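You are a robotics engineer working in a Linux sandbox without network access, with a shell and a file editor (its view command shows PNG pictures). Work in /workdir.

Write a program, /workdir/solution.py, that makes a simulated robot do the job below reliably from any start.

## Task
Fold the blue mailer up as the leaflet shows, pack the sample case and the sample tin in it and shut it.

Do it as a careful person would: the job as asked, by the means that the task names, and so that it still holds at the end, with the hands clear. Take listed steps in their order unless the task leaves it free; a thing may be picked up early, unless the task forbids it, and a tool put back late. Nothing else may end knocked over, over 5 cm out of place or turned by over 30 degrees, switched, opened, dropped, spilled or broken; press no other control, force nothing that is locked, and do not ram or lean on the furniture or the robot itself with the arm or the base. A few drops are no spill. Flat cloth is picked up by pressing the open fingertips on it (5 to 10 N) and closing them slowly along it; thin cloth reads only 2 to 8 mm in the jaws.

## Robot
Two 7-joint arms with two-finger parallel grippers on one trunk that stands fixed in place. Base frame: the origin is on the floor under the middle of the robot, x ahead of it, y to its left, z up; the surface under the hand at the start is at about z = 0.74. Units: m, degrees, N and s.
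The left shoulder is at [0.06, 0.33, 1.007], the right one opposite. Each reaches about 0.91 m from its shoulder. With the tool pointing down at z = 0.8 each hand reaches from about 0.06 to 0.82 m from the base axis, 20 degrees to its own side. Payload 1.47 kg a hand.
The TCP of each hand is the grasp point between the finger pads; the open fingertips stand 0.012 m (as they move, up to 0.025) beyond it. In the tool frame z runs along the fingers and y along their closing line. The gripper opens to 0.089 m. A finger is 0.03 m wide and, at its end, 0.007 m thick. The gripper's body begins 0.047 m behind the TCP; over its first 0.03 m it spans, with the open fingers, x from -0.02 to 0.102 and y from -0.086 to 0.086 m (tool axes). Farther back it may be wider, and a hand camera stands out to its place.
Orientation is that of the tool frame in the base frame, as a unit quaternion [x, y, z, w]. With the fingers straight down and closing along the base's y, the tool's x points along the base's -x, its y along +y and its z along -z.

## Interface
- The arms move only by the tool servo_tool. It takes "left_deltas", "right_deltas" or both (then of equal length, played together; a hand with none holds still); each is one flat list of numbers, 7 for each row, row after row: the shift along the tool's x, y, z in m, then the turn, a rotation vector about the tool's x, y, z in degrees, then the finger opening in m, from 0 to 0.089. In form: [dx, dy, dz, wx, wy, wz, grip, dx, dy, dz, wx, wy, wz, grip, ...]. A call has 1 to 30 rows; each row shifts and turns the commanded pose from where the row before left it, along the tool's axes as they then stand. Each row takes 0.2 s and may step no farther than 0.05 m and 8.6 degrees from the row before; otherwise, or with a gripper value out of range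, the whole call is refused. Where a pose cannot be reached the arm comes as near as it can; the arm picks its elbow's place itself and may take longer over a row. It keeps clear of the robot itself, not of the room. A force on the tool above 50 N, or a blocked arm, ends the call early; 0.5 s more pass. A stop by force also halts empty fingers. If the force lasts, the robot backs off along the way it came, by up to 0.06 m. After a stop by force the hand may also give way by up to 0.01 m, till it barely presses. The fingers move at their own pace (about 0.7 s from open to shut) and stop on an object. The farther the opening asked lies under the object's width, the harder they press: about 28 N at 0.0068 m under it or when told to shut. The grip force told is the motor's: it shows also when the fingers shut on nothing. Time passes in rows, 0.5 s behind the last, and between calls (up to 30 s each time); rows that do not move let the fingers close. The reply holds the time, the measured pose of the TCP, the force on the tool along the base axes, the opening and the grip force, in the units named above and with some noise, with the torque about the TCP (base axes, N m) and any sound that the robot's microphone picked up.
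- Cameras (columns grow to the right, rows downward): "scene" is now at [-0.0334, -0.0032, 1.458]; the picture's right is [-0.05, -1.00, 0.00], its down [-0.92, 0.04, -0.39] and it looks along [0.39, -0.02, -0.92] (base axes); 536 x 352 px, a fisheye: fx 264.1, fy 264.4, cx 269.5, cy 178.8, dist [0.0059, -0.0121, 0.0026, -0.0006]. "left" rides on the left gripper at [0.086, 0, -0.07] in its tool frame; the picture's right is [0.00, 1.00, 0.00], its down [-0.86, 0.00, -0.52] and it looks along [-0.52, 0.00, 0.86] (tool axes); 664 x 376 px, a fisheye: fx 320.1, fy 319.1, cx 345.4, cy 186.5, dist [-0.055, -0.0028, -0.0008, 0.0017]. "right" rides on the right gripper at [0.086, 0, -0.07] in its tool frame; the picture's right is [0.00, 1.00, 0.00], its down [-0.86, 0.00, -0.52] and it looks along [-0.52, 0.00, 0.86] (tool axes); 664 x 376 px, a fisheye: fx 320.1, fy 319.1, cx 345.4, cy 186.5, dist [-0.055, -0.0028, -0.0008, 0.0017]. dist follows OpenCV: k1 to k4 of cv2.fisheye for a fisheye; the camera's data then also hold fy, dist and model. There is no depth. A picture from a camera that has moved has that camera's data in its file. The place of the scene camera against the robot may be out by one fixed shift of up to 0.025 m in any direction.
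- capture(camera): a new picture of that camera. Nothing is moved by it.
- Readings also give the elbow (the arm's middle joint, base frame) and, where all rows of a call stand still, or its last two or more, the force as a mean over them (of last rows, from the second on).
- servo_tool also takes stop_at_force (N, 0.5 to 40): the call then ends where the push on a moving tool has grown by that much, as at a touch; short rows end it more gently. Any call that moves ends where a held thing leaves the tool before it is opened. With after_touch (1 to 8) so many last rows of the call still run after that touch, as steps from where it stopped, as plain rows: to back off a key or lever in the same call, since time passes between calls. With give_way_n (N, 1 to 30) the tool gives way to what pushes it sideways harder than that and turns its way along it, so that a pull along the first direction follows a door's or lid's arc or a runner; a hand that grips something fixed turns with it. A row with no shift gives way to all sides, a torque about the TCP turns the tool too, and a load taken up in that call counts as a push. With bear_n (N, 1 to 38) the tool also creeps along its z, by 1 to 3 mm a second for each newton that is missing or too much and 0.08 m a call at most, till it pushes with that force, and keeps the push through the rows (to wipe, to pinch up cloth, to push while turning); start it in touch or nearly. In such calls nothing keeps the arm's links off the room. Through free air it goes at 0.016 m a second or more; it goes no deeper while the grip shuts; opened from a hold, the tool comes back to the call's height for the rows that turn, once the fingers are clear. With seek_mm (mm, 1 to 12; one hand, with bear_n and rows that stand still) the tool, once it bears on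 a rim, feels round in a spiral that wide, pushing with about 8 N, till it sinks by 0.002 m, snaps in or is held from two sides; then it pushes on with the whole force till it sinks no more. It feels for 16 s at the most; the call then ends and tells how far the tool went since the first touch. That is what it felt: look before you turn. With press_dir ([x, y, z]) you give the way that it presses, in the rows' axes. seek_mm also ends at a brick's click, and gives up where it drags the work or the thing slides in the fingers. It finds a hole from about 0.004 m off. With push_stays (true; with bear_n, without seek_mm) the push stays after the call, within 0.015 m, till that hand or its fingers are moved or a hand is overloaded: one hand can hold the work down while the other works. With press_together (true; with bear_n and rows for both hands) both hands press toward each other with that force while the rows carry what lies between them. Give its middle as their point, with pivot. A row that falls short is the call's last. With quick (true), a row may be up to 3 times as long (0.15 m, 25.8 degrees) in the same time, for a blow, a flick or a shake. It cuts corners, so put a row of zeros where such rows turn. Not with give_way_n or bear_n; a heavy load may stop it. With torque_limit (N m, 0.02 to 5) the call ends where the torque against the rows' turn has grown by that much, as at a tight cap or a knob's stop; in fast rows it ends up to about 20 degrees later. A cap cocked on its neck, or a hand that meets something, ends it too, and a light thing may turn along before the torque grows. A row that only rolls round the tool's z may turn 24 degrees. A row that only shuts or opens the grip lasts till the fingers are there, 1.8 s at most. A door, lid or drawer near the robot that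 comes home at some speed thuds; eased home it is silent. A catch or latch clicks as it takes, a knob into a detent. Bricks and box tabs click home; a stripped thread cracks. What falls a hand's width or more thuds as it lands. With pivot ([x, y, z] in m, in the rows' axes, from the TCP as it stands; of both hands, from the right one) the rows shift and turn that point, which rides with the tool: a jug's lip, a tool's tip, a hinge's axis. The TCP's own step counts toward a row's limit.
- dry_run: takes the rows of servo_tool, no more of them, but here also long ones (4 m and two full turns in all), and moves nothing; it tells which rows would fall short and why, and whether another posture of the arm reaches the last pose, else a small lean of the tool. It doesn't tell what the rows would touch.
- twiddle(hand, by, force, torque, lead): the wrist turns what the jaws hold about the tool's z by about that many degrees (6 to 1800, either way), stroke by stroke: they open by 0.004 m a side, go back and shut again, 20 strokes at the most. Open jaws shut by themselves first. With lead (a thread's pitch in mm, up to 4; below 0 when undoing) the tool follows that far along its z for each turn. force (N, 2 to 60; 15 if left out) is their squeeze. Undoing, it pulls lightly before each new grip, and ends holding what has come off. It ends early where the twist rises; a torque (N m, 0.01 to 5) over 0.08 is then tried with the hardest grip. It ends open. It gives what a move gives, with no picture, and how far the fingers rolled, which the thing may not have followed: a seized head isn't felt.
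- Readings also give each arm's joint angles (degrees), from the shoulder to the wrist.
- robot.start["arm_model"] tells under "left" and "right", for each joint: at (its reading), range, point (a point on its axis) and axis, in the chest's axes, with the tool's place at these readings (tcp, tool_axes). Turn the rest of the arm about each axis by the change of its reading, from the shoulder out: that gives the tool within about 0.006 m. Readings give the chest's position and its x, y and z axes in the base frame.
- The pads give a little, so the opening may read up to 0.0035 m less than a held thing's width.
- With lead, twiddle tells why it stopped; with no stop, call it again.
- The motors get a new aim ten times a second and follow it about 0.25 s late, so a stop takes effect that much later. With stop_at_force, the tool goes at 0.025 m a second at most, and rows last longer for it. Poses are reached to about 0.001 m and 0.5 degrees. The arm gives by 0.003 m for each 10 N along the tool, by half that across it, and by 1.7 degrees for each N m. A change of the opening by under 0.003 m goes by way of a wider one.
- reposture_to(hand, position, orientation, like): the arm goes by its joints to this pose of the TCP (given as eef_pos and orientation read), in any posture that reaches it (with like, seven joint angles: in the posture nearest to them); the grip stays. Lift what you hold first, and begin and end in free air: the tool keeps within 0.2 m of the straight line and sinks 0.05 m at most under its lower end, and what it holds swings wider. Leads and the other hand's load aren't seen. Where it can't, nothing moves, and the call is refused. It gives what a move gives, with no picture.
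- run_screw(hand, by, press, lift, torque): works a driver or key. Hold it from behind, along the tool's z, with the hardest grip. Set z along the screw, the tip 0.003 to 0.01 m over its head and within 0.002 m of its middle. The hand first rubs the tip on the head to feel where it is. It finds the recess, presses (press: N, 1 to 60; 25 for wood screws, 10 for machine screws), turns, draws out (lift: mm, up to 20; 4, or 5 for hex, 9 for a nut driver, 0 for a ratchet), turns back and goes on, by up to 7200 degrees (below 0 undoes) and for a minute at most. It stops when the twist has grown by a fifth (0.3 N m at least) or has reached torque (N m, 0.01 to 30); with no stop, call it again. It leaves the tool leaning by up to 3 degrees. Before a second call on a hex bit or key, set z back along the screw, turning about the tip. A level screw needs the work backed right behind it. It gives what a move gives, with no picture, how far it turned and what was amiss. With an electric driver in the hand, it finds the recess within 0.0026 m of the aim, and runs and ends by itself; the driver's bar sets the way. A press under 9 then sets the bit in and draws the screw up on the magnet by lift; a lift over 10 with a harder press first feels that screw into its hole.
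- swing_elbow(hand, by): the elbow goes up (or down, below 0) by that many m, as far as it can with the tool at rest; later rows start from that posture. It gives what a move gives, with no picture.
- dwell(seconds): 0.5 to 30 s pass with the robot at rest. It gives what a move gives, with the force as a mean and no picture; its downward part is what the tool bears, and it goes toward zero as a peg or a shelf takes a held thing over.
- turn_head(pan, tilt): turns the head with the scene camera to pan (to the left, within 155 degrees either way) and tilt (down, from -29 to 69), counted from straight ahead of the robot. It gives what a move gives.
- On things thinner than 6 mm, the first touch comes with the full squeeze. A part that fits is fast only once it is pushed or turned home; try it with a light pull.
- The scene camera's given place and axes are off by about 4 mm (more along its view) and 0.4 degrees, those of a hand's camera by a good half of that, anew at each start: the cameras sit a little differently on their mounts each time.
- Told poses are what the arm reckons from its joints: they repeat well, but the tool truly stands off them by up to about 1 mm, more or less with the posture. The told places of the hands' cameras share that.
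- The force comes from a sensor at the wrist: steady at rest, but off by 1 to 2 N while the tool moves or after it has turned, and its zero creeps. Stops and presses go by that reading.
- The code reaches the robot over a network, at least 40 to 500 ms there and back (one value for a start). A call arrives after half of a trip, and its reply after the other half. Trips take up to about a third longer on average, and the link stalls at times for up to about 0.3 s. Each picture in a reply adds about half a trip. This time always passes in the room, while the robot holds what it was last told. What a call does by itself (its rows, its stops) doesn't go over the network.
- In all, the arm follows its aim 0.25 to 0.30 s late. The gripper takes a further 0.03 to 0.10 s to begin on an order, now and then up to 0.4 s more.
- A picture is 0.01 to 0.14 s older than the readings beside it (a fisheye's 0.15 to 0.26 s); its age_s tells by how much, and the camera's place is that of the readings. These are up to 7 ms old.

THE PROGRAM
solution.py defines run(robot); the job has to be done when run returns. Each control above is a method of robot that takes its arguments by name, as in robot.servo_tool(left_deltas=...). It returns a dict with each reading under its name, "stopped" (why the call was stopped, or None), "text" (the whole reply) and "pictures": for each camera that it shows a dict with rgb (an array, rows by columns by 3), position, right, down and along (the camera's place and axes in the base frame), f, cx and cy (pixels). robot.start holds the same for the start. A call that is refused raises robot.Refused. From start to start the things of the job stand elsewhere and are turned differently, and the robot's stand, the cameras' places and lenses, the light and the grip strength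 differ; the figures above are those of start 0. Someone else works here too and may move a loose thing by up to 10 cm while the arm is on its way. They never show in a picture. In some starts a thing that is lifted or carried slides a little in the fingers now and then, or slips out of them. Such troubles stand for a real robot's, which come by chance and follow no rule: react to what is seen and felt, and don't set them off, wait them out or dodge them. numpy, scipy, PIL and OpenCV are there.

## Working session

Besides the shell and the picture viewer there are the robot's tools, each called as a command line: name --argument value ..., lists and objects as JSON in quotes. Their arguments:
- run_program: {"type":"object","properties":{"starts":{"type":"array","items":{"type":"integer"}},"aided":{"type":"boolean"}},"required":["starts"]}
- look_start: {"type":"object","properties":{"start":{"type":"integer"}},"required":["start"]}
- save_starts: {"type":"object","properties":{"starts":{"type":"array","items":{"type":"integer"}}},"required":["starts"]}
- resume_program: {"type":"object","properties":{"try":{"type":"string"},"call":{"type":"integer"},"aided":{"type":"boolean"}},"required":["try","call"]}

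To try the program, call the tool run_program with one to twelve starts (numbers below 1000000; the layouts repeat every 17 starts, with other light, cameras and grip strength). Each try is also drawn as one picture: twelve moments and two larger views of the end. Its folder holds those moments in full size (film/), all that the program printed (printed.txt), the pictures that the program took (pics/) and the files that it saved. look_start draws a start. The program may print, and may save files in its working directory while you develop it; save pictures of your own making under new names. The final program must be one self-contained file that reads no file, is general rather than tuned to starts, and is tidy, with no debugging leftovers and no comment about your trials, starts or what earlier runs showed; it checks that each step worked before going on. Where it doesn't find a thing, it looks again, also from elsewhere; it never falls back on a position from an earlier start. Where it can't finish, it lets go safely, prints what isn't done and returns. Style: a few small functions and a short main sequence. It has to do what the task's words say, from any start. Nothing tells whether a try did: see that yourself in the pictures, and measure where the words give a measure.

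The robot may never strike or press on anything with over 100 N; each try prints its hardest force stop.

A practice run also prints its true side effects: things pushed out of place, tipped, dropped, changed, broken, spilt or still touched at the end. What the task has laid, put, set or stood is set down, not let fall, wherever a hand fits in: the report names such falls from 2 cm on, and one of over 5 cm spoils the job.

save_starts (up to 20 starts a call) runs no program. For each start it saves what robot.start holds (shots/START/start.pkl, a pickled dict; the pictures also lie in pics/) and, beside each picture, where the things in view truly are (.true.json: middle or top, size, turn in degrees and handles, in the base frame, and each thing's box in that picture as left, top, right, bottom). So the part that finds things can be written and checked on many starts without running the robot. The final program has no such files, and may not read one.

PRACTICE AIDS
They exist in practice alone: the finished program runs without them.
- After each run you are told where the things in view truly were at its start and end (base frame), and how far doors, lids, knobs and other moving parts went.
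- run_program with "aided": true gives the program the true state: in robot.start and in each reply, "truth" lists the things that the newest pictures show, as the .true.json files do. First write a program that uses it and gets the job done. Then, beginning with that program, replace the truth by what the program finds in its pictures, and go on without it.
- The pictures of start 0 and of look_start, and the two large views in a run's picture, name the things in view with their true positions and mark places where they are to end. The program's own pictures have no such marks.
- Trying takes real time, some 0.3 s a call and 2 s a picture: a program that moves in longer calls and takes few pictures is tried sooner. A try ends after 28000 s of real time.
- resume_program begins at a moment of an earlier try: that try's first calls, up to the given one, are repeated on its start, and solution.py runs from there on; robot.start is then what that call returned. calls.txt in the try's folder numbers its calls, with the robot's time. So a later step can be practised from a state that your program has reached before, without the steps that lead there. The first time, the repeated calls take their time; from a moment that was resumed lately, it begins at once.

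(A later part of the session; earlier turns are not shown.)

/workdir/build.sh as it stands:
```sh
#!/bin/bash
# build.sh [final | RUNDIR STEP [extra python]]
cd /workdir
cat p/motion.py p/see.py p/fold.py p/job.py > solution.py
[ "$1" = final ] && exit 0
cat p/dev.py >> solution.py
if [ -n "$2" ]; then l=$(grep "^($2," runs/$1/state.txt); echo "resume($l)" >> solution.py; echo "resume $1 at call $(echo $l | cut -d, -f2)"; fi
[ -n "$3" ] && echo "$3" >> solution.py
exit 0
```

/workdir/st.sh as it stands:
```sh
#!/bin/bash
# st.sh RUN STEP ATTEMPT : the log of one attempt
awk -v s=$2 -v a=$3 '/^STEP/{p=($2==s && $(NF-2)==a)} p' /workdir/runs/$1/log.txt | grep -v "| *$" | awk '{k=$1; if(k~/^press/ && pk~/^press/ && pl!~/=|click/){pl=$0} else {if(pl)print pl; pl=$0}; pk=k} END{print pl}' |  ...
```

```bash
cd /workdir && for d in runs/056_* runs/063_* runs/047_*; do awk '/^STEP/{s=$2; if((s==20||s==21)&&$(NF-2)==0)printf "%s ", b} /^  /{for(i=1;i<=NF;i++){if($i~/^lw=/)b=substr($i,4)}}' $d/log.txt; printf "; "; done; echo; ./st.sh 056_start40 20 0 | tail -14; ./st.sh 056_start40 21 0 | tail -6;  ./st.sh 056_start40 19 0 | tail -10
```

```text
102 95 ; 98 96 ; 98 92 ; 99 90 ; 98 94 ; 100 90 ; 98 95 ; 97 94 ; 97 94 ; 98 96 ; 97 94 ; 98 94 ; 98 92 ; 98 95 ; 99 94 ; ; 99 91 ; 98 98 ; 101 91 ; 99 95 ; ; 98 95 ; 98 93 ; 97 97 ; 
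STEP 20 pack the tin 0 #471
match tin left 0.95 -479,605,0
match tin right 0.80 -479,605,0
match tin left 0.90 -480,606,0
put_in_box #481 L 230,-15,20 F-1,-1,-1 g51 | -1,-1,1 
put_in_box #484 L 36,3,49 F-1,-1,-1 g51 | -1,-1,1 
set_down #485 L 36,2,20 F-1,-0,-1 g51 | -1,-1,1 lw=90 
set_down #486 L 36,3,5 F-0,-1,-0 g51 | -1,-1,1 
take_stock #487 L 36,3,5 F-0,-0,-1 g51 | -1,-1,1 
set_jaws #488 L 36,2,4 F-0,-0,-1 g59 | -1,-1,1 
set_down #489 L 35,3,94 F-0,-0,-1 g59 | -1,-1,1 
LOOK #495 5,517,-3 bad0.008 1s lw=92 ERR 0.1,2.0,-0.5 tuck-7 li+4 rw+4 ri+4
match tin left 0.83 -27,519,0
match tin right 0.88 -33,519,0
press #507 L 100,1,61 F4,-2,18 g0 | 0,-1,0 
lower_lid #510 L 100,2,61 F3,-2,18 g0 R 50,159,135 F1,4,-1 g0 | 0,-1,0 
lower_lid #511 L 100,2,61 F3,-2,18 g0 R 1,-15,102 F1,6,1 g0 | 1,-1,0 back=91 lid=65 tuck=66 
lower_lid #512 L 100,2,61 F3,-2,18 g0 R 1,-15,102 F1,5,1 g0 | 1,-1,0 
lower_lid #513 L 100,2,61 F3,-1,18 g0 R 0,59,157 F2,4,-1 g0 | 1,-1,0 lid=38 
LOOK #518 7,514,-2 bad0.000 0s lid=40 tuck=63 ERR 0.5,-0.9,-0.2 
put_in_box #454 R 228,-15,20 F0,1,-1 g45 | -0,-1,0 
put_in_box #457 R 30,1,49 F-0,0,-0 g45 | -0,-1,0 
set_down #458 R 29,1,20 F1,3,-1 g45 | -0,-1,0 
set_down #459 R 29,2,4 F0,2,-0 g45 | -0,-1,0 
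take_stock #460 R 30,1,5 F0,3,0 g45 | 0,-1,0 
set_jaws #461 R 30,1,4 F0,2,2 g52 | 3,-2,0 
set_down #462 R 30,1,94 F1,3,-1 g52 | 3,-2,0 
LOOK #467 6,516,-3 bad0.005 1s  ERR 0.6,1.1,-0.5 tuck-6 li+4 rw+5 ri+4
match case left 0.90 37,513,90
match case right 0.93 31,513,87
```

```bash
cd /workdir && ./build.sh && timeout 300 python3 mock.py 12 2>&1 | tail -2; ./build.sh final; awk 'length>120' solution.py; md5sum solution.py; cp solution.py final_066.py; cp -r p p_066
```

```text
The mailer is folded, packed and shut.
mock ok 12 260 calls 858 s
b2943235eb2a310e69d07680e64f3892  solution.py
```

run_program --starts '[1012,1013,1014,1015,1016,1017,1020,1023,1024,1025,1027,1028]'

```text
start 1012: the program ran to its end; ended at 1302 s after 572 calls; force stops 0; side effects: none; picture: runs/066_start1012/film.png
truly, at the start (base frame, m): blue mailer middle [0.477, -0.093, 0.741], turned 29.0 degrees; sample case middle [0.497, -0.286, 0.749], turned -118.0 degrees; blue mailer inside top [0.475, -0.089, 0.743], turned 29.0 degrees; sample tin middle [0.492, 0.232, 0.749], turned 134.0 degrees; blue mailer right lid wing middle [0.488, 0.107, 0.741], turned to 0.0 degrees (shut 90.0, open 0.0); blue mailer tuck flap middle [0.357, 0.127, 0.741], turned to -0.0 degrees (shut 90.0, open 0.0); blue mailer lid middle [0.395, 0.056, 0.741], turned to -0.0 degrees (shut 90.0, open 0.0); blue mailer right back ear middle [0.536, 0.036, 0.741], turned to 0.0 degrees (shut 90.0, open 0.0); blue mailer back wall middle [0.436, -0.017, 0.741], turned to -0.0 degrees (shut 90.0, open 0.0); blue mailer left front ear middle [0.417, -0.221, 0.741], turned to -0.0 degrees (shut 90.0, open 0.0); blue mailer left lid wing middle [0.303, 0.006, 0.741], turned to 0.0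 degrees (shut 90.0, open 0.0); blue mailer left wall top middle [0.336, -0.169, 0.741], turned to 0.0 degrees (shut 90.0, open 0.0); blue mailer left inner wall middle [0.306, -0.186, 0.741], turned to 0.0 degrees (shut 90.0, open 0.0); blue mailer left outer wall middle [0.367, -0.152, 0.741], turned to -0.0 degrees (shut 90.0, open 0.0); blue mailer right outer wall middle [0.586, -0.033, 0.741], turned to -0.0 degrees (shut 90.0, open 0.0); blue mailer right wall top middle [0.617, -0.016, 0.741], turned to 0.0 degrees (shut 90.0, open 0.0)
truly, at the end (base frame, m): blue mailer left wall top middle [0.479, 0.082, 0.804], turned to 92.8 degrees (shut 90.0, open 0.0); blue mailer right wall top middle [0.483, -0.099, 0.804], turned to 92.7 degrees (shut 90.0, open 0.0); blue mailer left outer wall middle [0.478, 0.085, 0.773], turned to 89.6 degrees (shut 90.0, open 0.0); blue mailer right outer wall middle [0.483, -0.102, 0.773], turned to 89.6 degrees (shut 90.0, open 0.0); blue mailer left lid wing middle [0.48, 0.072, 0.779], turned to 93.2 degrees (shut 90.0, open 0.0); blue mailer left inner wall middle [0.479, 0.078, 0.773], turned to 86.5 degrees (shut 90.0, open 0.0); blue mailer right inner wall middle [0.483, -0.095, 0.773], turned to 86.7 degrees (shut 90.0, open 0.0); blue mailer right lid wing middle [0.484, -0.087, 0.779], turned to 98.1 degrees (shut 90.0, open 0.0); blue mailer lid middle [0.481, -0.009, 0.802], turned to 91.3 degrees (shut 90.0, open 0.0); blue mailer back wall middle [0.534, -0.007, 0.773], turned to 91.2 degrees (shut 90.0, open 0.0); blue mailer front wall middle [0.426, -0.01, 0.773], turned to 89.1 degrees (shut 90.0, open 0.0); leaflet middle [0.818, -0.109, 0.873], turned -93.0 degrees
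truly, parts that move: blue mailer right lid wing turns from 90 (shut) to 0 (open) degrees: 0 at the start, 0 to 167.1 on the way, 98.1 at the end; blue mailer tuck flap turns from 90 (shut) to 0 (open) degrees: -0 at the start, -0 to 113.3 on the way, 88.3 at the end; blue mailer lid turns from 90 (shut) to 0 (open) degrees: -0 at the start, -64.9 to 91.3 on the way, 91.3 at the end; blue mailer right back ear turns from 90 (shut) to 0 (open) degrees: 0 at the start, -61.7 to 155.6 on the way, 89.5 at the end; blue mailer back wall turns from 90 (shut) to 0 (open) degrees: -0 at the start, -0 to 155.9 on the way, 91.2 at the end; blue mailer left front ear turns from 90 (shut) to 0 (open) degrees: -0 at the start, -50.5 to 156.3 on the way, 89.5 at the end; blue mailer left lid wing turns from 90 (shut) to 0 (open) degrees: 0 at the start, 0 to 166.9 on the way, 93.2 at the end; blue mailer left wall top turns from 90 (shut) to 0 (open) degrees: 0 at the start, -0.2 to 98.2 on the way, 92.8 at the end
The mailer is folded, packed and shut.

start 1013: the program ran to its end; ended at 1294 s after 565 calls; force stops 1, the hardest at 50 N; side effects: none; picture: runs/066_start1013/film.png
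truly, at the start (base frame, m): blue mailer middle [0.562, -0.114, 0.741], turned 154.0 degrees; sample case middle [0.492, -0.48, 0.749], turned 8.0 degrees; blue mailer inside top [0.56, -0.117, 0.743], turned 154.0 degrees; sample tin middle [0.683, 0.192, 0.749], turned -119.0 degrees; blue mailer tuck flap middle [0.453, -0.338, 0.741], turned to -0.0 degrees (shut 90.0, open 0.0); blue mailer lid middle [0.488, -0.266, 0.741], turned to -0.0 degrees (shut 90.0, open 0.0); blue mailer right lid wing middle [0.393, -0.22, 0.741], turned to 0.0 degrees (shut 90.0, open 0.0); blue mailer left lid wing middle [0.583, -0.312, 0.741], turned to 0.0 degrees (shut 90.0, open 0.0); blue mailer back wall middle [0.525, -0.191, 0.741], turned to -0.0 degrees (shut 90.0, open 0.0); blue mailer right back ear middle [0.423, -0.14, 0.741], turned to 0.0 degrees (shut 90.0, open 0.0); blue mailer left back ear middle [0.628, -0.239, 0.741], turned to 0.0 degrees (shut 90.0, open 0.0); blue mailer right outer wall middle [0.449, -0.059, 0.741], turned to -0.0 degrees (shut 90.0, open 0.0); blue mailer left outer wall middle [0.674, -0.168, 0.741], turned to -0.0 degrees (shut 90.0, open 0.0); blue mailer right wall top middle [0.418, -0.044, 0.741], turned to 0.0 degrees (shut 90.0, open 0.0); blue mailer left wall top middle [0.706, -0.183, 0.741], turned to 0.0 degrees (shut 90.0, open 0.0); blue mailer right inner wall middle [0.387, -0.029, 0.741], turned to 0.0 degrees (shut 90.0, open 0.0)
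truly, at the end (base frame, m): blue mailer right wall top middle [0.524, -0.095, 0.804], turned to 92.7 degrees (shut 90.0, open 0.0); blue mailer left wall top middle [0.513, 0.085, 0.804], turned to 93.2 degrees (shut 90.0, open 0.0); blue mailer right outer wall middle [0.524, -0.098, 0.773], turned to 89.6 degrees (shut 90.0, open 0.0); blue mailer left outer wall middle [0.513, 0.088, 0.773], turned to 89.6 degrees (shut 90.0, open 0.0); blue mailer right inner wall middle [0.523, -0.091, 0.773], turned to 86.6 degrees (shut 90.0, open 0.0); blue mailer right lid wing middle [0.524, -0.084, 0.779], turned to 97.7 degrees (shut 90.0, open 0.0); blue mailer left lid wing middle [0.515, 0.075, 0.779], turned to 94.9 degrees (shut 90.0, open 0.0); blue mailer left inner wall middle [0.514, 0.081, 0.773], turned to 86.2 degrees (shut 90.0, open 0.0); blue mailer lid middle [0.519, -0.005, 0.802], turned to 91.3 degrees (shut 90.0, open 0.0); blue mailer front wall middle [0.464, -0.008, 0.773], turned to 89.1 degrees (shut 90.0, open 0.0); blue mailer tuck flap middle [0.467, -0.008, 0.772], turned to 88.3 degrees (shut 90.0, open 0.0); blue mailer back wall middle [0.572, -0.002, 0.773], turned to 91.2 degrees (shut 90.0, open 0.0)
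truly, parts that move: blue mailer tuck flap turns from 90 (shut) to 0 (open) degrees: -0 at the start, -0.1 to 112.8 on the way, 88.3 at the end; blue mailer lid turns from 90 (shut) to 0 (open) degrees: -0 at the start, -66.3 to 91.4 on the way, 91.3 at the end; blue mailer right lid wing turns from 90 (shut) to 0 (open) degrees: 0 at the start, 0 to 166.2 on the way, 97.7 at the end; blue mailer left lid wing turns from 90 (shut) to 0 (open) degrees: 0 at the start, 0 to 167.1 on the way, 94.9 at the end; blue mailer back wall turns from 90 (shut) to 0 (open) degrees: -0 at the start, -0 to 156.6 on the way, 91.2 at the end; blue mailer right back ear turns from 90 (shut) to 0 (open) degrees: 0 at the start, -63.9 to 156.3 on the way, 89.5 at the end; blue mailer left back ear turns from 90 (shut) to 0 (open) degrees: 0 at the start, -63.9 to 157.5 on the way, 90 at the end; blue mailer right outer wall turns from 90 (shut) to 0 (open) degrees: -0 at the start, -0.1 to 90.4 on the way, 89.6 at the end
The mailer is folded, packed and shut.

start 1014: the program ran to its end; ended at 1188 s after 559 calls; force stops 0; side effects: none; picture: runs/066_start1014/film.png
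truly, at the start (base frame, m): blue mailer middle [0.451, -0.105, 0.741], turned -95.0 degrees; sample case middle [0.595, -0.343, 0.749], turned 97.0 degrees; blue mailer inside top [0.455, -0.105, 0.743], turned -95.0 degrees; sample tin middle [0.409, 0.274, 0.749], turned -132.0 degrees; blue mailer right back ear middle [0.526, -0.225, 0.741], turned to 0.0 degrees (shut 90.0, open 0.0); blue mailer right outer wall middle [0.441, -0.23, 0.741], turned to -0.0 degrees (shut 90.0, open 0.0); blue mailer right wall top middle [0.438, -0.264, 0.741], turned to 0.0 degrees (shut 90.0, open 0.0); blue mailer right inner wall middle [0.435, -0.298, 0.741], turned to 0.0 degrees (shut 90.0, open 0.0); blue mailer left inner wall middle [0.467, 0.088, 0.741], turned to 0.0 degrees (shut 90.0, open 0.0); blue mailer left wall top middle [0.464, 0.054, 0.741], turned to 0.0 degrees (shut 90.0, open 0.0); blue mailer left outer wall middle [0.461, 0.02, 0.741], turned to -0.0 degrees (shut 90.0, open 0.0); blue mailer right lid wing middle [0.612, -0.224, 0.741], turned to 0.0 degrees (shut 90.0, open 0.0); blue mailer left front ear middle [0.377, 0.015, 0.741], turned to -0.0 degrees (shut 90.0, open 0.0); blue mailer back wall middle [0.537, -0.112, 0.741], turned to -0.0 degrees (shut 90.0, open 0.0); blue mailer right front ear middle [0.358, -0.211, 0.741], turned to -0.0 degrees (shut 90.0, open 0.0); blue mailer left back ear middle [0.544, 0.001, 0.741], turned to 0.0 degrees (shut 90.0, open 0.0)
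truly, at the end (base frame, m): blue mailer right wall top middle [0.53, -0.094, 0.804], turned to 92.2 degrees (shut 90.0, open 0.0); blue mailer left wall top middle [0.521, 0.086, 0.804], turned to 93.4 degrees (shut 90.0, open 0.0); blue mailer right outer wall middle [0.53, -0.098, 0.773], turned to 89.6 degrees (shut 90.0, open 0.0); blue mailer left outer wall middle [0.521, 0.089, 0.773], turned to 89.6 degrees (shut 90.0, open 0.0); blue mailer right inner wall middle [0.53, -0.09, 0.773], turned to 87.1 degrees (shut 90.0, open 0.0); blue mailer left inner wall middle [0.521, 0.082, 0.773], turned to 85.9 degrees (shut 90.0, open 0.0); blue mailer right lid wing middle [0.531, -0.082, 0.779], turned to 98.9 degrees (shut 90.0, open 0.0); blue mailer left lid wing middle [0.523, 0.075, 0.779], turned to 97.9 degrees (shut 90.0, open 0.0); blue mailer lid middle [0.526, -0.004, 0.802], turned to 91.3 degrees (shut 90.0, open 0.0); blue mailer back wall middle [0.579, -0.001, 0.773], turned to 91.2 degrees (shut 90.0, open 0.0); blue mailer front wall middle [0.471, -0.007, 0.773], turned to 89.1 degrees (shut 90.0, open 0.0)
truly, parts that move: blue mailer right back ear turns from 90 (shut) to 0 (open) degrees: 0 at the start, -59.2 to 154.1 on the way, 89.5 at the end; blue mailer right outer wall turns from 90 (shut) to 0 (open) degrees: -0 at the start, -0.1 to 90.4 on the way, 89.6 at the end; blue mailer right wall top turns from 90 (shut) to 0 (open) degrees: 0 at the start, 0 to 98 on the way, 92.2 at the end; blue mailer right inner wall turns from 90 (shut) to 0 (open) degrees: 0 at the start, 0 to 106.9 on the way, 87.1 at the end; blue mailer left inner wall turns from 90 (shut) to 0 (open) degrees: 0 at the start, 0 to 109.1 on the way, 85.9 at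 the end; blue mailer left wall top turns from 90 (shut) to 0 (open) degrees: 0 at the start, -0.1 to 98.4 on the way, 93.4 at the end; blue mailer left outer wall turns from 90 (shut) to 0 (open) degrees: -0 at the start, -0.1 to 90.4 on the way, 89.6 at the end; blue mailer right lid wing turns from 90 (shut) to 0 (open) degrees: 0 at the start, 0 to 168.7 on the way, 98.9 at the end
The mailer is folded, packed and shut.

start 1015: the program ran to its end; ended at 1126 s after 546 calls; force stops 0; side effects: none; picture: runs/066_start1015/film.png
truly, at the start (base frame, m): blue mailer middle [0.507, -0.112, 0.741], turned -68.0 degrees; sample case middle [0.468, -0.44, 0.749], turned 178.0 degrees; blue mailer inside top [0.51, -0.111, 0.743], turned -68.0 degrees; sample tin middle [0.486, 0.216, 0.749], turned -115.0 degrees; blue mailer right front ear middle [0.472, -0.249, 0.741], turned to -0.0 degrees (shut 90.0, open 0.0); blue mailer left inner wall middle [0.433, 0.067, 0.741], turned to 0.0 degrees (shut 90.0, open 0.0); blue mailer left wall top middle [0.446, 0.036, 0.741], turned to 0.0 degrees (shut 90.0, open 0.0); blue mailer left outer wall middle [0.459, 0.003, 0.741], turned to -0.0 degrees (shut 90.0, open 0.0); blue mailer left back ear middle [0.541, 0.025, 0.741], turned to 0.0 degrees (shut 90.0, open 0.0); blue mailer right inner wall middle [0.581, -0.292, 0.741], turned to 0.0 degrees (shut 90.0, open 0.0); blue mailer right wall top middle [0.568, -0.26, 0.741], turned to 0.0 degrees (shut 90.0, open 0.0); blue mailer right outer wall middle [0.554, -0.228, 0.741], turned to -0.0 degrees (shut 90.0, open 0.0); blue mailer left front ear middle [0.385, -0.039, 0.741], turned to -0.0 degrees (shut 90.0, open 0.0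); blue mailer left lid wing middle [0.623, 0.05, 0.741], turned to 0.0 degrees (shut 90.0, open 0.0); blue mailer front wall middle [0.428, -0.145, 0.741], turned to 0.0 degrees (shut 90.0, open 0.0); blue mailer back wall middle [0.586, -0.08, 0.741], turned to -0.0 degrees (shut 90.0, open 0.0)
truly, at the end (base frame, m): blue mailer right wall top middle [0.522, -0.095, 0.804], turned to 92.6 degrees (shut 90.0, open 0.0); blue mailer left wall top middle [0.519, 0.085, 0.804], turned to 92.9 degrees (shut 90.0, open 0.0); blue mailer right outer wall middle [0.522, -0.098, 0.773], turned to 89.6 degrees (shut 90.0, open 0.0); blue mailer left outer wall middle [0.519, 0.089, 0.773], turned to 89.6 degrees (shut 90.0, open 0.0); blue mailer right inner wall middle [0.522, -0.091, 0.773], turned to 86.7 degrees (shut 90.0, open 0.0); blue mailer left lid wing middle [0.52, 0.077, 0.779], turned to 89.1 degrees (shut 90.0, open 0.0); blue mailer right lid wing middle [0.523, -0.084, 0.779], turned to 97.5 degrees (shut 90.0, open 0.0); blue mailer left inner wall middle [0.519, 0.081, 0.773], turned to 86.5 degrees (shut 90.0, open 0.0); blue mailer lid middle [0.521, -0.005, 0.802], turned to 91.3 degrees (shut 90.0, open 0.0); blue mailer back wall middle [0.574, -0.004, 0.773], turned to 91.2 degrees (shut 90.0, open 0.0); blue mailer front wall middle [0.466, -0.006, 0.773], turned to 89.1 degrees (shut 90.0, open 0.0); leaflet middle [0.892, 0.064, 0.873], turned -78.0 degrees
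truly, parts that move: blue mailer right front ear turns from 90 (shut) to 0 (open) degrees: -0 at the start, -54.2 to 156.2 on the way, 89.5 at the end; blue mailer left inner wall turns from 90 (shut) to 0 (open) degrees: 0 at the start, 0 to 109.8 on the way, 86.5 at the end; blue mailer left wall top turns from 90 (shut) to 0 (open) degrees: 0 at the start, -0.8 to 98 on the way, 92.9 at the end; blue mailer left outer wall turns from 90 (shut) to 0 (open) degrees: -0 at the start, -0.1 to 90.4 on the way, 89.6 at the end; blue mailer left back ear turns from 90 (shut) to 0 (open) degrees: 0 at the start, -66.7 to 155.2 on the way, 89.5 at the end; blue mailer right inner wall turns from 90 (shut) to 0 (open) degrees: 0 at the start, 0 to 109.1 on the way, 86.7 at the end; blue mailer right wall top turns from 90 (shut) to 0 (open) degrees: 0 at the start, -0.6 to 98.3 on the way, 92.6 at the end; blue mailer right outer wall turns from 90 (shut) to 0 (open) degrees: -0 at the start, -0.1 to 90.4 on the way, 89.6 at the end
The mailer is folded, packed and shut.

start 1016: the program ran to its end; ended at 1185 s after 582 calls; force stops 0; side effects: none; picture: runs/066_start1016/film.png
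truly, at the start (base frame, m): blue mailer middle [0.597, -0.028, 0.741], turned 143.0 degrees; sample case middle [0.725, -0.355, 0.749], turned -106.0 degrees; blue mailer inside top [0.594, -0.031, 0.743], turned 143.0 degrees; sample tin middle [0.464, 0.376, 0.749], turned 141.0 degrees; blue mailer right inner wall middle [0.442, 0.09, 0.741], turned to 0.0 degrees (shut 90.0, open 0.0); blue mailer right wall top middle [0.47, 0.069, 0.741], turned to 0.0 degrees (shut 90.0, open 0.0); blue mailer right front ear middle [0.557, 0.108, 0.741], turned to -0.0 degrees (shut 90.0, open 0.0); blue mailer right outer wall middle [0.497, 0.048, 0.741], turned to -0.0 degrees (shut 90.0, open 0.0); blue mailer right back ear middle [0.455, -0.026, 0.741], turned to 0.0 degrees (shut 90.0, open 0.0); plywood slab middle [0.609, -0.818, 0.758], turned -1.0 degrees; plasterboard slab middle [0.605, -0.831, 0.746], turned -13.0 degrees; plastic moulding middle [0.639, -0.823, 0.779], turned -115.0 degrees; blue mailer front wall middle [0.648, 0.04, 0.741], turned to 0.0 degrees (shut 90.0, open 0.0); insulation chunk middle [0.445, -0.95, 0.756], turned -75.0 degrees; old slat middle [0.646, -0.821, 0.77], turned -109.0 degrees; blue mailer right lid wing middle [0.41, -0.099, 0.741], turned to 0.0 degrees (shut 90.0, open 0.0)
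truly, at the end (base frame, m): blue mailer right wall top middle [0.523, -0.096, 0.804], turned to 93.0 degrees (shut 90.0, open 0.0); blue mailer left wall top middle [0.522, 0.085, 0.804], turned to 92.7 degrees (shut 90.0, open 0.0); blue mailer right outer wall middle [0.523, -0.099, 0.773], turned to 89.6 degrees (shut 90.0, open 0.0); blue mailer left outer wall middle [0.522, 0.088, 0.773], turned to 89.6 degrees (shut 90.0, open 0.0); blue mailer right lid wing middle [0.524, -0.086, 0.779], turned to 94.3 degrees (shut 90.0, open 0.0); blue mailer right inner wall middle [0.523, -0.092, 0.773], turned to 86.4 degrees (shut 90.0, open 0.0); blue mailer left lid wing middle [0.523, 0.075, 0.779], turned to 94.5 degrees (shut 90.0, open 0.0); blue mailer left inner wall middle [0.522, 0.081, 0.773], turned to 86.6 degrees (shut 90.0, open 0.0); blue mailer lid middle [0.523, -0.006, 0.802], turned to 91.3 degrees (shut 90.0, open 0.0); blue mailer back wall middle [0.576, -0.006, 0.773], turned to 91.2 degrees (shut 90.0, open 0.0); blue mailer front wall middle [0.468, -0.006, 0.773], turned to 89.1 degrees (shut 90.0, open 0.0)
truly, parts that move: blue mailer right inner wall turns from 90 (shut) to 0 (open) degrees: 0 at the start, 0 to 109.1 on the way, 86.4 at the end; blue mailer right wall top turns from 90 (shut) to 0 (open) degrees: 0 at the start, 0 to 98 on the way, 93 at the end; blue mailer right front ear turns from 90 (shut) to 0 (open) degrees: -0 at the start, -54.7 to 157.8 on the way, 89.5 at the end; blue mailer right outer wall turns from 90 (shut) to 0 (open) degrees: -0 at the start, -0.1 to 90.4 on the way, 89.6 at the end; blue mailer right back ear turns from 90 (shut) to 0 (open) degrees: 0 at the start, -68.5 to 155.9 on the way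, 89.5 at the end; blue mailer front wall turns from 90 (shut) to 0 (open) degrees: 0 at the start, 0 to 153.8 on the way, 89.1 at the end; blue mailer right lid wing turns from 90 (shut) to 0 (open) degrees: 0 at the start, 0 to 169 on the way, 94.3 at the end; blue mailer tuck flap turns from 90 (shut) to 0 (open) degrees: -0 at the start, -0.1 to 112.7 on the way, 88.6 at the end
The mailer is folded, packed and shut.

start 1017: the program ran to its end; ended at 1179 s after 579 calls; force stops 0; side effects: none; picture: runs/066_start1017/film.png
truly, at the start (base frame, m): blue mailer middle [0.675, -0.05, 0.741], turned 122.0 degrees; sample case middle [0.591, -0.43, 0.749], turned 55.0 degrees; blue mailer inside top [0.671, -0.052, 0.743], turned 122.0 degrees; sample tin middle [0.581, 0.282, 0.749], turned -95.0 degrees; blue mailer right inner wall middle [0.571, 0.115, 0.741], turned to 0.0 degrees (shut 90.0, open 0.0); blue mailer right wall top middle [0.59, 0.086, 0.741], turned to 0.0 degrees (shut 90.0, open 0.0); blue mailer tuck flap middle [0.463, -0.182, 0.741], turned to -0.0 degrees (shut 90.0, open 0.0); blue mailer right back ear middle [0.543, 0.002, 0.741], turned to 0.0 degrees (shut 90.0, open 0.0); blue mailer right outer wall middle [0.608, 0.056, 0.741], turned to -0.0 degrees (shut 90.0, open 0.0); blue mailer lid middle [0.531, -0.14, 0.741], turned to -0.0 degrees (shut 90.0, open 0.0); blue mailer right lid wing middle [0.475, -0.051, 0.741], turned to 0.0 degrees (shut 90.0, open 0.0); blue mailer left lid wing middle [0.587, -0.229, 0.741], turned to 0.0 degrees (shut 90.0, open 0.0); blue mailer right front ear middle [0.685, 0.092, 0.741], turned to -0.0 degrees (shut 90.0, open 0.0); blue mailer back wall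 middle [0.602, -0.095, 0.741], turned to -0.0 degrees (shut 90.0, open 0.0); blue mailer left back ear middle [0.664, -0.191, 0.741], turned to 0.0 degrees (shut 90.0, open 0.0)
truly, at the end (base frame, m): blue mailer left wall top middle [0.52, 0.083, 0.804], turned to 92.8 degrees (shut 90.0, open 0.0); blue mailer right wall top middle [0.526, -0.097, 0.804], turned to 92.5 degrees (shut 90.0, open 0.0); blue mailer left outer wall middle [0.52, 0.086, 0.773], turned to 89.6 degrees (shut 90.0, open 0.0); blue mailer right outer wall middle [0.526, -0.101, 0.773], turned to 89.6 degrees (shut 90.0, open 0.0); blue mailer left lid wing middle [0.522, 0.073, 0.779], turned to 95.3 degrees (shut 90.0, open 0.0); blue mailer left inner wall middle [0.52, 0.079, 0.773], turned to 86.5 degrees (shut 90.0, open 0.0); blue mailer right lid wing middle [0.527, -0.087, 0.779], turned to 95.6 degrees (shut 90.0, open 0.0); blue mailer right inner wall middle [0.526, -0.093, 0.773], turned to 86.9 degrees (shut 90.0, open 0.0); blue mailer lid middle [0.523, -0.007, 0.802], turned to 91.3 degrees (shut 90.0, open 0.0); blue mailer back wall middle [0.577, -0.005, 0.773], turned to 91.2 degrees (shut 90.0, open 0.0); blue mailer front wall middle [0.469, -0.009, 0.773], turned to 89.1 degrees (shut 90.0, open 0.0)
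truly, parts that move: blue mailer right inner wall turns from 90 (shut) to 0 (open) degrees: 0 at the start, 0 to 108.8 on the way, 86.9 at the end; blue mailer right wall top turns from 90 (shut) to 0 (open) degrees: 0 at the start, -0.8 to 98.1 on the way, 92.5 at the end; blue mailer tuck flap turns from 90 (shut) to 0 (open) degrees: -0 at the start, -0 to 112.9 on the way, 88.3 at the end; blue mailer right back ear turns from 90 (shut) to 0 (open) degrees: 0 at the start, -65.9 to 155.9 on the way, 89.5 at the end; blue mailer right outer wall turns from 90 (shut) to 0 (open) degrees: -0 at the start, -0.1 to 90.4 on the way, 89.6 at the end; blue mailer lid turns from 90 (shut) to 0 (open) degrees: -0 at the start, -64.6 to 91.4 on the way, 91.3 at the end; blue mailer right lid wing turns from 90 (shut) to 0 (open) degrees: 0 at the start, 0 to 169.5 on the way, 95.6 at the end; blue mailer left lid wing turns from 90 (shut) to 0 (open) degrees: 0 at the start, 0 to 170.2 on the way, 95.3 at the end
The mailer is folded, packed and shut.

start 1020: the program ran to its end; ended at 1084 s after 543 calls; force stops 0; side effects: none; picture: runs/066_start1020/film.png
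truly, at the start (base frame, m): blue mailer middle [0.565, -0.143, 0.741], turned -103.0 degrees; sample case middle [0.688, -0.37, 0.749], turned -36.0 degrees; blue mailer inside top [0.569, -0.144, 0.743], turned -103.0 degrees; sample tin middle [0.654, 0.193, 0.749], turned 126.0 degrees; blue mailer right inner wall middle [0.522, -0.332, 0.741], turned to 0.0 degrees (shut 90.0, open 0.0); blue mailer right wall top middle [0.53, -0.299, 0.741], turned to 0.0 degrees (shut 90.0, open 0.0); blue mailer right outer wall middle [0.537, -0.265, 0.741], turned to -0.0 degrees (shut 90.0, open 0.0); blue mailer right front ear middle [0.458, -0.235, 0.741], turned to -0.0 degrees (shut 90.0, open 0.0); blue mailer right back ear middle [0.622, -0.273, 0.741], turned to 0.0 degrees (shut 90.0, open 0.0); blue mailer front wall middle [0.482, -0.124, 0.741], turned to 0.0 degrees (shut 90.0, open 0.0); blue mailer right lid wing middle [0.707, -0.283, 0.741], turned to 0.0 degrees (shut 90.0, open 0.0); blue mailer back wall middle [0.649, -0.162, 0.741], turned to -0.0 degrees (shut 90.0, open 0.0); blue mailer lid middle [0.73, -0.181, 0.741], turned to -0.0 degrees (shut 90.0, open 0.0)
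truly, at the end (base frame, m): blue mailer right wall top middle [0.524, -0.096, 0.804], turned to 92.5 degrees (shut 90.0, open 0.0); blue mailer left wall top middle [0.518, 0.084, 0.804], turned to 93.2 degrees (shut 90.0, open 0.0); blue mailer right outer wall middle [0.524, -0.099, 0.773], turned to 89.6 degrees (shut 90.0, open 0.0); blue mailer left outer wall middle [0.518, 0.088, 0.773], turned to 89.6 degrees (shut 90.0, open 0.0); blue mailer right inner wall middle [0.524, -0.092, 0.773], turned to 86.8 degrees (shut 90.0, open 0.0); blue mailer right lid wing middle [0.525, -0.083, 0.779], turned to 101.2 degrees (shut 90.0, open 0.0); blue mailer left inner wall middle [0.518, 0.081, 0.773], turned to 86.1 degrees (shut 90.0, open 0.0); blue mailer left lid wing middle [0.519, 0.073, 0.779], turned to 97.9 degrees (shut 90.0, open 0.0); blue mailer lid middle [0.521, -0.006, 0.802], turned to 91.3 degrees (shut 90.0, open 0.0); blue mailer back wall middle [0.574, -0.004, 0.773], turned to 91.2 degrees (shut 90.0, open 0.0); blue mailer front wall middle [0.466, -0.008, 0.773], turned to 89.1 degrees (shut 90.0, open 0.0)
truly, parts that move: blue mailer right inner wall turns from 90 (shut) to 0 (open) degrees: 0 at the start, 0 to 108.1 on the way, 86.8 at the end; blue mailer right wall top turns from 90 (shut) to 0 (open) degrees: 0 at the start, -0.6 to 98.6 on the way, 92.5 at the end; blue mailer right outer wall turns from 90 (shut) to 0 (open) degrees: -0 at the start, -0.1 to 90.4 on the way, 89.6 at the end; blue mailer right front ear turns from 90 (shut) to 0 (open) degrees: -0 at the start, -55.4 to 158.2 on the way, 89.5 at the end; blue mailer right back ear turns from 90 (shut) to 0 (open) degrees: 0 at the start, -66.5 to 157.3 on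 the way, 89.5 at the end; blue mailer front wall turns from 90 (shut) to 0 (open) degrees: 0 at the start, 0 to 154 on the way, 89.1 at the end; blue mailer right lid wing turns from 90 (shut) to 0 (open) degrees: 0 at the start, 0 to 172 on the way, 101.2 at the end; blue mailer back wall turns from 90 (shut) to 0 (open) degrees: -0 at the start, -0 to 157.4 on the way, 91.2 at the end
The mailer is folded, packed and shut.

start 1023: the program ran to its end; ended at 1272 s after 626 calls; force stops 0; side effects: none; picture: runs/066_start1023/film.png
truly, at the start (base frame, m): blue mailer middle [0.69, 0.029, 0.741], turned 61.0 degrees; sample case middle [0.678, -0.218, 0.749], turned 99.0 degrees; blue mailer inside top [0.686, 0.031, 0.743], turned 61.0 degrees; sample tin middle [0.74, 0.364, 0.749], turned 138.0 degrees; plywood slab middle [0.659, -0.868, 0.758], turned -1.0 degrees; plastic moulding middle [0.689, -0.873, 0.779], turned -115.0 degrees; old slat middle [0.696, -0.871, 0.77], turned -109.0 degrees; plasterboard slab middle [0.655, -0.881, 0.746], turned -13.0 degrees
truly, at the end (base frame, m): blue mailer left wall top middle [0.519, 0.082, 0.804], turned to 92.7 degrees (shut 90.0, open 0.0); blue mailer right wall top middle [0.52, -0.098, 0.804], turned to 92.5 degrees (shut 90.0, open 0.0); blue mailer left outer wall middle [0.519, 0.085, 0.773], turned to 89.6 degrees (shut 90.0, open 0.0); blue mailer right outer wall middle [0.52, -0.102, 0.773], turned to 89.6 degrees (shut 90.0, open 0.0); blue mailer left lid wing middle [0.52, 0.073, 0.779], turned to 92.2 degrees (shut 90.0, open 0.0); blue mailer left inner wall middle [0.519, 0.078, 0.773], turned to 86.6 degrees (shut 90.0, open 0.0); blue mailer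 right inner wall middle [0.52, -0.095, 0.773], turned to 86.9 degrees (shut 90.0, open 0.0); blue mailer right lid wing middle [0.521, -0.087, 0.779], turned to 98.3 degrees (shut 90.0, open 0.0); blue mailer lid middle [0.519, -0.008, 0.802], turned to 91.3 degrees (shut 90.0, open 0.0); blue mailer back wall middle [0.573, -0.008, 0.773], turned to 91.2 degrees (shut 90.0, open 0.0); blue mailer front wall middle [0.465, -0.008, 0.773], turned to 89.1 degrees (shut 90.0, open 0.0)
truly, parts that move: blue mailer right lid wing turns from 90 (shut) to 0 (open) degrees: 0 at the start, 0 to 168.1 on the way, 98.3 at the end; blue mailer tuck flap turns from 90 (shut) to 0 (open) degrees: -0 at the start, -0 to 115.5 on the way, 88.3 at the end; blue mailer left inner wall turns from 90 (shut) to 0 (open) degrees: 0 at the start, 0 to 109 on the way, 86.6 at the end; blue mailer lid turns from 90 (shut) to 0 (open) degrees: -0 at the start, -65.8 to 91.4 on the way, 91.3 at the end; blue mailer right back ear turns from 90 (shut) to 0 (open) degrees: 0 at the start, -68.3 to 155.9 on the way, 89.5 at the end; blue mailer left wall top turns from 90 (shut) to 0 (open) degrees: 0 at the start, -0.9 to 98.1 on the way, 92.7 at the end; blue mailer left outer wall turns from 90 (shut) to 0 (open) degrees: -0 at the start, -0.1 to 90.4 on the way, 89.6 at the end; blue mailer left front ear turns from 90 (shut) to 0 (open) degrees: -0 at the start, -63.1 to 157.7 on the way, 89.5 at the end
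The mailer is folded, packed and shut.

start 1024: the program ran to its end; ended at 1123 s after 573 calls; force stops 1, the hardest at 50 N; side effects: none; picture: runs/066_start1024/film.png
truly, at the start (base frame, m): blue mailer middle [0.583, 0.009, 0.741], turned 175.0 degrees; sample case middle [0.527, -0.403, 0.749], turned -60.0 degrees; blue mailer inside top [0.582, 0.005, 0.743], turned 175.0 degrees; sample tin middle [0.579, 0.232, 0.749], turned 151.0 degrees; blue mailer tuck flap middle [0.56, -0.24, 0.741], turned to -0.0 degrees (shut 90.0, open 0.0); blue mailer lid middle [0.567, -0.16, 0.741], turned to -0.0 degrees (shut 90.0, open 0.0); blue mailer left lid wing middle [0.672, -0.169, 0.741], turned to 0.0 degrees (shut 90.0, open 0.0); blue mailer right lid wing middle [0.463, -0.151, 0.741], turned to 0.0 degrees (shut 90.0, open 0.0); blue mailer back wall middle [0.575, -0.076, 0.741], turned to -0.0 degrees (shut 90.0, open 0.0); blue mailer left back ear middle [0.688, -0.085, 0.741], turned to 0.0 degrees (shut 90.0, open 0.0); blue mailer right inner wall middle [0.389, 0.026, 0.741], turned to 0.0 degrees (shut 90.0, open 0.0); blue mailer right wall top middle [0.423, 0.023, 0.741], turned to 0.0 degrees (shut 90.0, open 0.0); blue mailer right front ear middle [0.477, 0.103, 0.741], turned to -0.0 degrees (shut 90.0, open 0.0); blue mailer right outer wall middle [0.458, 0.02, 0.741], turned to -0.0 degrees (shut 90.0, open 0.0); blue mailer right back ear middle [0.462, -0.065, 0.741], turned to 0.0 degrees (shut 90.0, open 0.0); leaflet middle [0.937, -0.2, 0.873], turned -106.0 degrees
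truly, at the end (base frame, m): blue mailer right wall top middle [0.52, -0.096, 0.804], turned to 92.8 degrees (shut 90.0, open 0.0); blue mailer left wall top middle [0.516, 0.084, 0.804], turned to 92.8 degrees (shut 90.0, open 0.0); blue mailer right outer wall middle [0.52, -0.099, 0.773], turned to 89.6 degrees (shut 90.0, open 0.0); blue mailer left outer wall middle [0.516, 0.088, 0.773], turned to 89.6 degrees (shut 90.0, open 0.0); blue mailer left lid wing middle [0.517, 0.077, 0.779], turned to 89.1 degrees (shut 90.0, open 0.0); blue mailer right inner wall middle [0.52, -0.092, 0.773], turned to 86.6 degrees (shut 90.0, open 0.0); blue mailer right lid wing middle [0.521, -0.085, 0.779], turned to 97.5 degrees (shut 90.0, open 0.0); blue mailer left inner wall middle [0.516, 0.081, 0.773], turned to 86.6 degrees (shut 90.0, open 0.0); blue mailer lid middle [0.518, -0.006, 0.802], turned to 91.4 degrees (shut 90.0, open 0.0); blue mailer back wall middle [0.571, -0.005, 0.773], turned to 91.2 degrees (shut 90.0, open 0.0); blue mailer front wall middle [0.463, -0.007, 0.773], turned to 89.1 degrees (shut 90.0, open 0.0); leaflet middle [0.937, -0.2, 0.873], turned -106.0 degrees
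truly, parts that move: blue mailer tuck flap turns from 90 (shut) to 0 (open) degrees: -0 at the start, -0 to 114.6 on the way, 88.3 at the end; blue mailer lid turns from 90 (shut) to 0 (open) degrees: -0 at the start, -64.7 to 91.4 on the way, 91.4 at the end; blue mailer left lid wing turns from 90 (shut) to 0 (open) degrees: 0 at the start, 0 to 166.5 on the way, 89.1 at the end; blue mailer right lid wing turns from 90 (shut) to 0 (open) degrees: 0 at the start, 0 to 166.8 on the way, 97.5 at the end; blue mailer back wall turns from 90 (shut) to 0 (open) degrees: -0 at the start, -0 to 157.3 on the way, 91.2 at the end; blue mailer left back ear turns from 90 (shut) to 0 (open) degrees: 0 at the start, -66 to 154.1 on the way, 89.5 at the end; blue mailer right inner wall turns from 90 (shut) to 0 (open) degrees: 0 at the start, 0 to 109.4 on the way, 86.6 at the end; blue mailer right wall top turns from 90 (shut) to 0 (open) degrees: 0 at the start, -0.6 to 99.1 on the way, 92.8 at the end
The mailer is folded, packed and shut.

start 1025: the program ran to its end; ended at 1055 s after 544 calls; force stops 0; side effects: none; picture: runs/066_start1025/film.png
truly, at the start (base frame, m): blue mailer middle [0.574, -0.057, 0.741], turned -73.0 degrees; sample case middle [0.767, -0.424, 0.749], turned -123.0 degrees; blue mailer inside top [0.578, -0.056, 0.743], turned -73.0 degrees; sample tin middle [0.767, 0.364, 0.749], turned -154.0 degrees
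truly, at the end (base frame, m): blue mailer right wall top middle [0.544, -0.097, 0.804], turned to 93.0 degrees (shut 90.0, open 0.0); blue mailer left wall top middle [0.537, 0.083, 0.804], turned to 92.7 degrees (shut 90.0, open 0.0); blue mailer right outer wall middle [0.544, -0.1, 0.773], turned to 89.6 degrees (shut 90.0, open 0.0); blue mailer left outer wall middle [0.537, 0.087, 0.773], turned to 89.6 degrees (shut 90.0, open 0.0); blue mailer right inner wall middle [0.544, -0.093, 0.773], turned to 86.3 degrees (shut 90.0, open 0.0); blue mailer right lid wing middle [0.545, -0.086, 0.779], turned to 98.2 degrees (shut 90.0, open 0.0); blue mailer left lid wing middle [0.539, 0.073, 0.779], turned to 95.2 degrees (shut 90.0, open 0.0); blue mailer left inner wall middle [0.538, 0.079, 0.773], turned to 86.6 degrees (shut 90.0, open 0.0); blue mailer lid middle [0.541, -0.007, 0.802], turned to 91.3 degrees (shut 90.0, open 0.0); blue mailer back wall middle [0.594, -0.005, 0.773], turned to 91.2 degrees (shut 90.0, open 0.0); blue mailer front wall middle [0.486, -0.009, 0.773], turned to 89.1 degrees (shut 90.0, open 0.0)
truly, parts that move: blue mailer right front ear turns from 90 (shut) to 0 (open) degrees: -0 at the start, -66.9 to 157.1 on the way, 89.5 at the end; blue mailer right inner wall turns from 90 (shut) to 0 (open) degrees: 0 at the start, 0 to 109.4 on the way, 86.3 at the end; blue mailer right wall top turns from 90 (shut) to 0 (open) degrees: 0 at the start, -0.3 to 98.1 on the way, 93 at the end; blue mailer right outer wall turns from 90 (shut) to 0 (open) degrees: -0 at the start, -0.1 to 90.4 on the way, 89.6 at the end; blue mailer left inner wall turns from 90 (shut) to 0 (open) degrees: 0 at the start, 0 to 108.5 on the way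, 86.6 at the end; blue mailer left wall top turns from 90 (shut) to 0 (open) degrees: 0 at the start, -0.5 to 98.9 on the way, 92.7 at the end; blue mailer front wall turns from 90 (shut) to 0 (open) degrees: -0 at the start, -0 to 157.6 on the way, 89.1 at the end; blue mailer left back ear turns from 90 (shut) to 0 (open) degrees: 0 at the start, -68.1 to 156.3 on the way, 89.5 at the end
The mailer is folded, packed and shut.

start 1027: the program ran to its end; ended at 1136 s after 580 calls; force stops 0; side effects: none; picture: runs/066_start1027/film.png
truly, at the start (base frame, m): blue mailer middle [0.621, -0.09, 0.741], turned 164.0 degrees; sample case middle [0.721, -0.379, 0.749], turned 103.0 degrees; blue mailer inside top [0.62, -0.094, 0.743], turned 164.0 degrees; sample tin middle [0.681, 0.186, 0.749], turned 105.0 degrees
truly, at the end (base frame, m): blue mailer right wall top middle [0.515, -0.094, 0.804], turned to 92.6 degrees (shut 90.0, open 0.0); blue mailer left wall top middle [0.51, 0.086, 0.804], turned to 92.6 degrees (shut 90.0, open 0.0); blue mailer right outer wall middle [0.515, -0.098, 0.773], turned to 89.6 degrees (shut 90.0, open 0.0); blue mailer left outer wall middle [0.51, 0.089, 0.773], turned to 89.6 degrees (shut 90.0, open 0.0); blue mailer right inner wall middle [0.515, -0.091, 0.773], turned to 86.7 degrees (shut 90.0, open 0.0); blue mailer left lid wing middle [0.512, 0.078, 0.779], turned to 89.1 degrees (shut 90.0, open 0.0); blue mailer right lid wing middle [0.516, -0.083, 0.779], turned to 98.6 degrees (shut 90.0, open 0.0); blue mailer left inner wall middle [0.51, 0.082, 0.773], turned to 86.7 degrees (shut 90.0, open 0.0); blue mailer lid middle [0.513, -0.004, 0.802], turned to 91.3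 degrees (shut 90.0, open 0.0); blue mailer back wall middle [0.566, -0.003, 0.773], turned to 91.2 degrees (shut 90.0, open 0.0); blue mailer front wall middle [0.458, -0.006, 0.773], turned to 89.1 degrees (shut 90.0, open 0.0)
truly, parts that move: blue mailer tuck flap turns from 90 (shut) to 0 (open) degrees: -0 at the start, -0 to 115.5 on the way, 88.3 at the end; blue mailer right lid wing turns from 90 (shut) to 0 (open) degrees: 0 at the start, 0 to 171.3 on the way, 98.6 at the end; blue mailer lid turns from 90 (shut) to 0 (open) degrees: -0 at the start, -65.9 to 91.3 on the way, 91.3 at the end; blue mailer left lid wing turns from 90 (shut) to 0 (open) degrees: 0 at the start, 0 to 166.7 on the way, 89.1 at the end; blue mailer right back ear turns from 90 (shut) to 0 (open) degrees: 0 at the start, -68.4 to 156.2 on the way, 89.5 at the end; blue mailer back wall turns from 90 (shut) to 0 (open) degrees: -0 at the start, -0 to 158 on the way, 91.2 at the end; blue mailer left back ear turns from 90 (shut) to 0 (open) degrees: 0 at the start, -68.4 to 157.6 on the way, 89.8 at the end; blue mailer right outer wall turns from 90 (shut) to 0 (open) degrees: -0 at the start, -0.1 to 90.4 on the way, 89.6 at the end
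The mailer is folded, packed and shut.

start 1028: the program ran to its end; ended at 1146 s after 551 calls; force stops 0; side effects: none; picture: runs/066_start1028/film.png
truly, at the start (base frame, m): blue mailer middle [0.517, -0.091, 0.741], turned -92.0 degrees; sample case middle [0.544, -0.394, 0.749], turned -86.0 degrees; blue mailer inside top [0.521, -0.091, 0.743], turned -92.0 degrees; sample tin middle [0.657, 0.201, 0.749], turned -97.0 degrees; blue mailer left inner wall middle [0.525, 0.103, 0.741], turned to 0.0 degrees (shut 90.0, open 0.0); blue mailer left wall top middle [0.524, 0.069, 0.741], turned to 0.0 degrees (shut 90.0, open 0.0); blue mailer left front ear middle [0.438, 0.026, 0.741], turned to -0.0 degrees (shut 90.0, open 0.0); blue mailer left outer wall middle [0.522, 0.034, 0.741], turned to -0.0 degrees (shut 90.0, open 0.0); blue mailer right front ear middle [0.429, -0.201, 0.741], turned to -0.0 degrees (shut 90.0, open 0.0); blue mailer left back ear middle [0.606, 0.02, 0.741], turned to 0.0 degrees (shut 90.0, open 0.0); blue mailer right inner wall middle [0.51, -0.285, 0.741], turned to 0.0 degrees (shut 90.0, open 0.0); blue mailer right wall top middle [0.511, -0.25, 0.741], turned to 0.0 degrees (shut 90.0, open 0.0); blue mailer right outer wall middle [0.512, -0.215, 0.741], turned to -0.0 degrees (shut 90.0, open 0.0); blue mailer front wall middle [0.432, -0.087, 0.741], turned to 0.0 degrees (shut 90.0, open 0.0); blue mailer left lid wing middle [0.691, 0.008, 0.741], turned to 0.0 degrees (shut 90.0, open 0.0); blue mailer right back ear middle [0.597, -0.208, 0.741], turned to 0.0 degrees (shut 90.0, open 0.0)
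truly, at the end (base frame, m): blue mailer left wall top middle [0.515, 0.084, 0.804], turned to 92.6 degrees (shut 90.0, open 0.0); blue mailer right wall top middle [0.516, -0.097, 0.804], turned to 92.6 degrees (shut 90.0, open 0.0); blue mailer left outer wall middle [0.515, 0.087, 0.773], turned to 89.6 degrees (shut 90.0, open 0.0); blue mailer right outer wall middle [0.516, -0.1, 0.773], turned to 89.6 degrees (shut 90.0, open 0.0); blue mailer left lid wing middle [0.516, 0.076, 0.779], turned to 89.1 degrees (shut 90.0, open 0.0); blue mailer left inner wall middle [0.515, 0.08, 0.773], turned to 86.7 degrees (shut 90.0, open 0.0); blue mailer right inner wall middle [0.516, -0.093, 0.773], turned to 86.7 degrees (shut 90.0, open 0.0); blue mailer right lid wing middle [0.517, -0.085, 0.779], turned to 98.2 degrees (shut 90.0, open 0.0); blue mailer lid middle [0.516, -0.007, 0.802], turned to 91.3 degrees (shut 90.0, open 0.0); blue mailer back wall middle [0.569, -0.006, 0.773], turned to 91.2 degrees (shut 90.0, open 0.0); blue mailer front wall middle [0.461, -0.007, 0.773], turned to 89.1 degrees (shut 90.0, open 0.0)
truly, parts that move: blue mailer left inner wall turns from 90 (shut) to 0 (open) degrees: 0 at the start, 0 to 110.1 on the way, 86.7 at the end; blue mailer left wall top turns from 90 (shut) to 0 (open) degrees: 0 at the start, -0.3 to 98.1 on the way, 92.6 at the end; blue mailer left front ear turns from 90 (shut) to 0 (open) degrees: -0 at the start, -56.7 to 158.3 on the way, 89.5 at the end; blue mailer left outer wall turns from 90 (shut) to 0 (open) degrees: -0 at the start, -0.1 to 90.4 on the way, 89.6 at the end; blue mailer right front ear turns from 90 (shut) to 0 (open) degrees: -0 at the start, -56.7 to 156.2 on the way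, 89.5 at the end; blue mailer left back ear turns from 90 (shut) to 0 (open) degrees: 0 at the start, -64.9 to 157.8 on the way, 90 at the end; blue mailer right inner wall turns from 90 (shut) to 0 (open) degrees: 0 at the start, 0 to 106.5 on the way, 86.7 at the end; blue mailer right wall top turns from 90 (shut) to 0 (open) degrees: 0 at the start, -0.6 to 98.1 on the way, 92.6 at the end
The mailer is folded, packed and shut.
```

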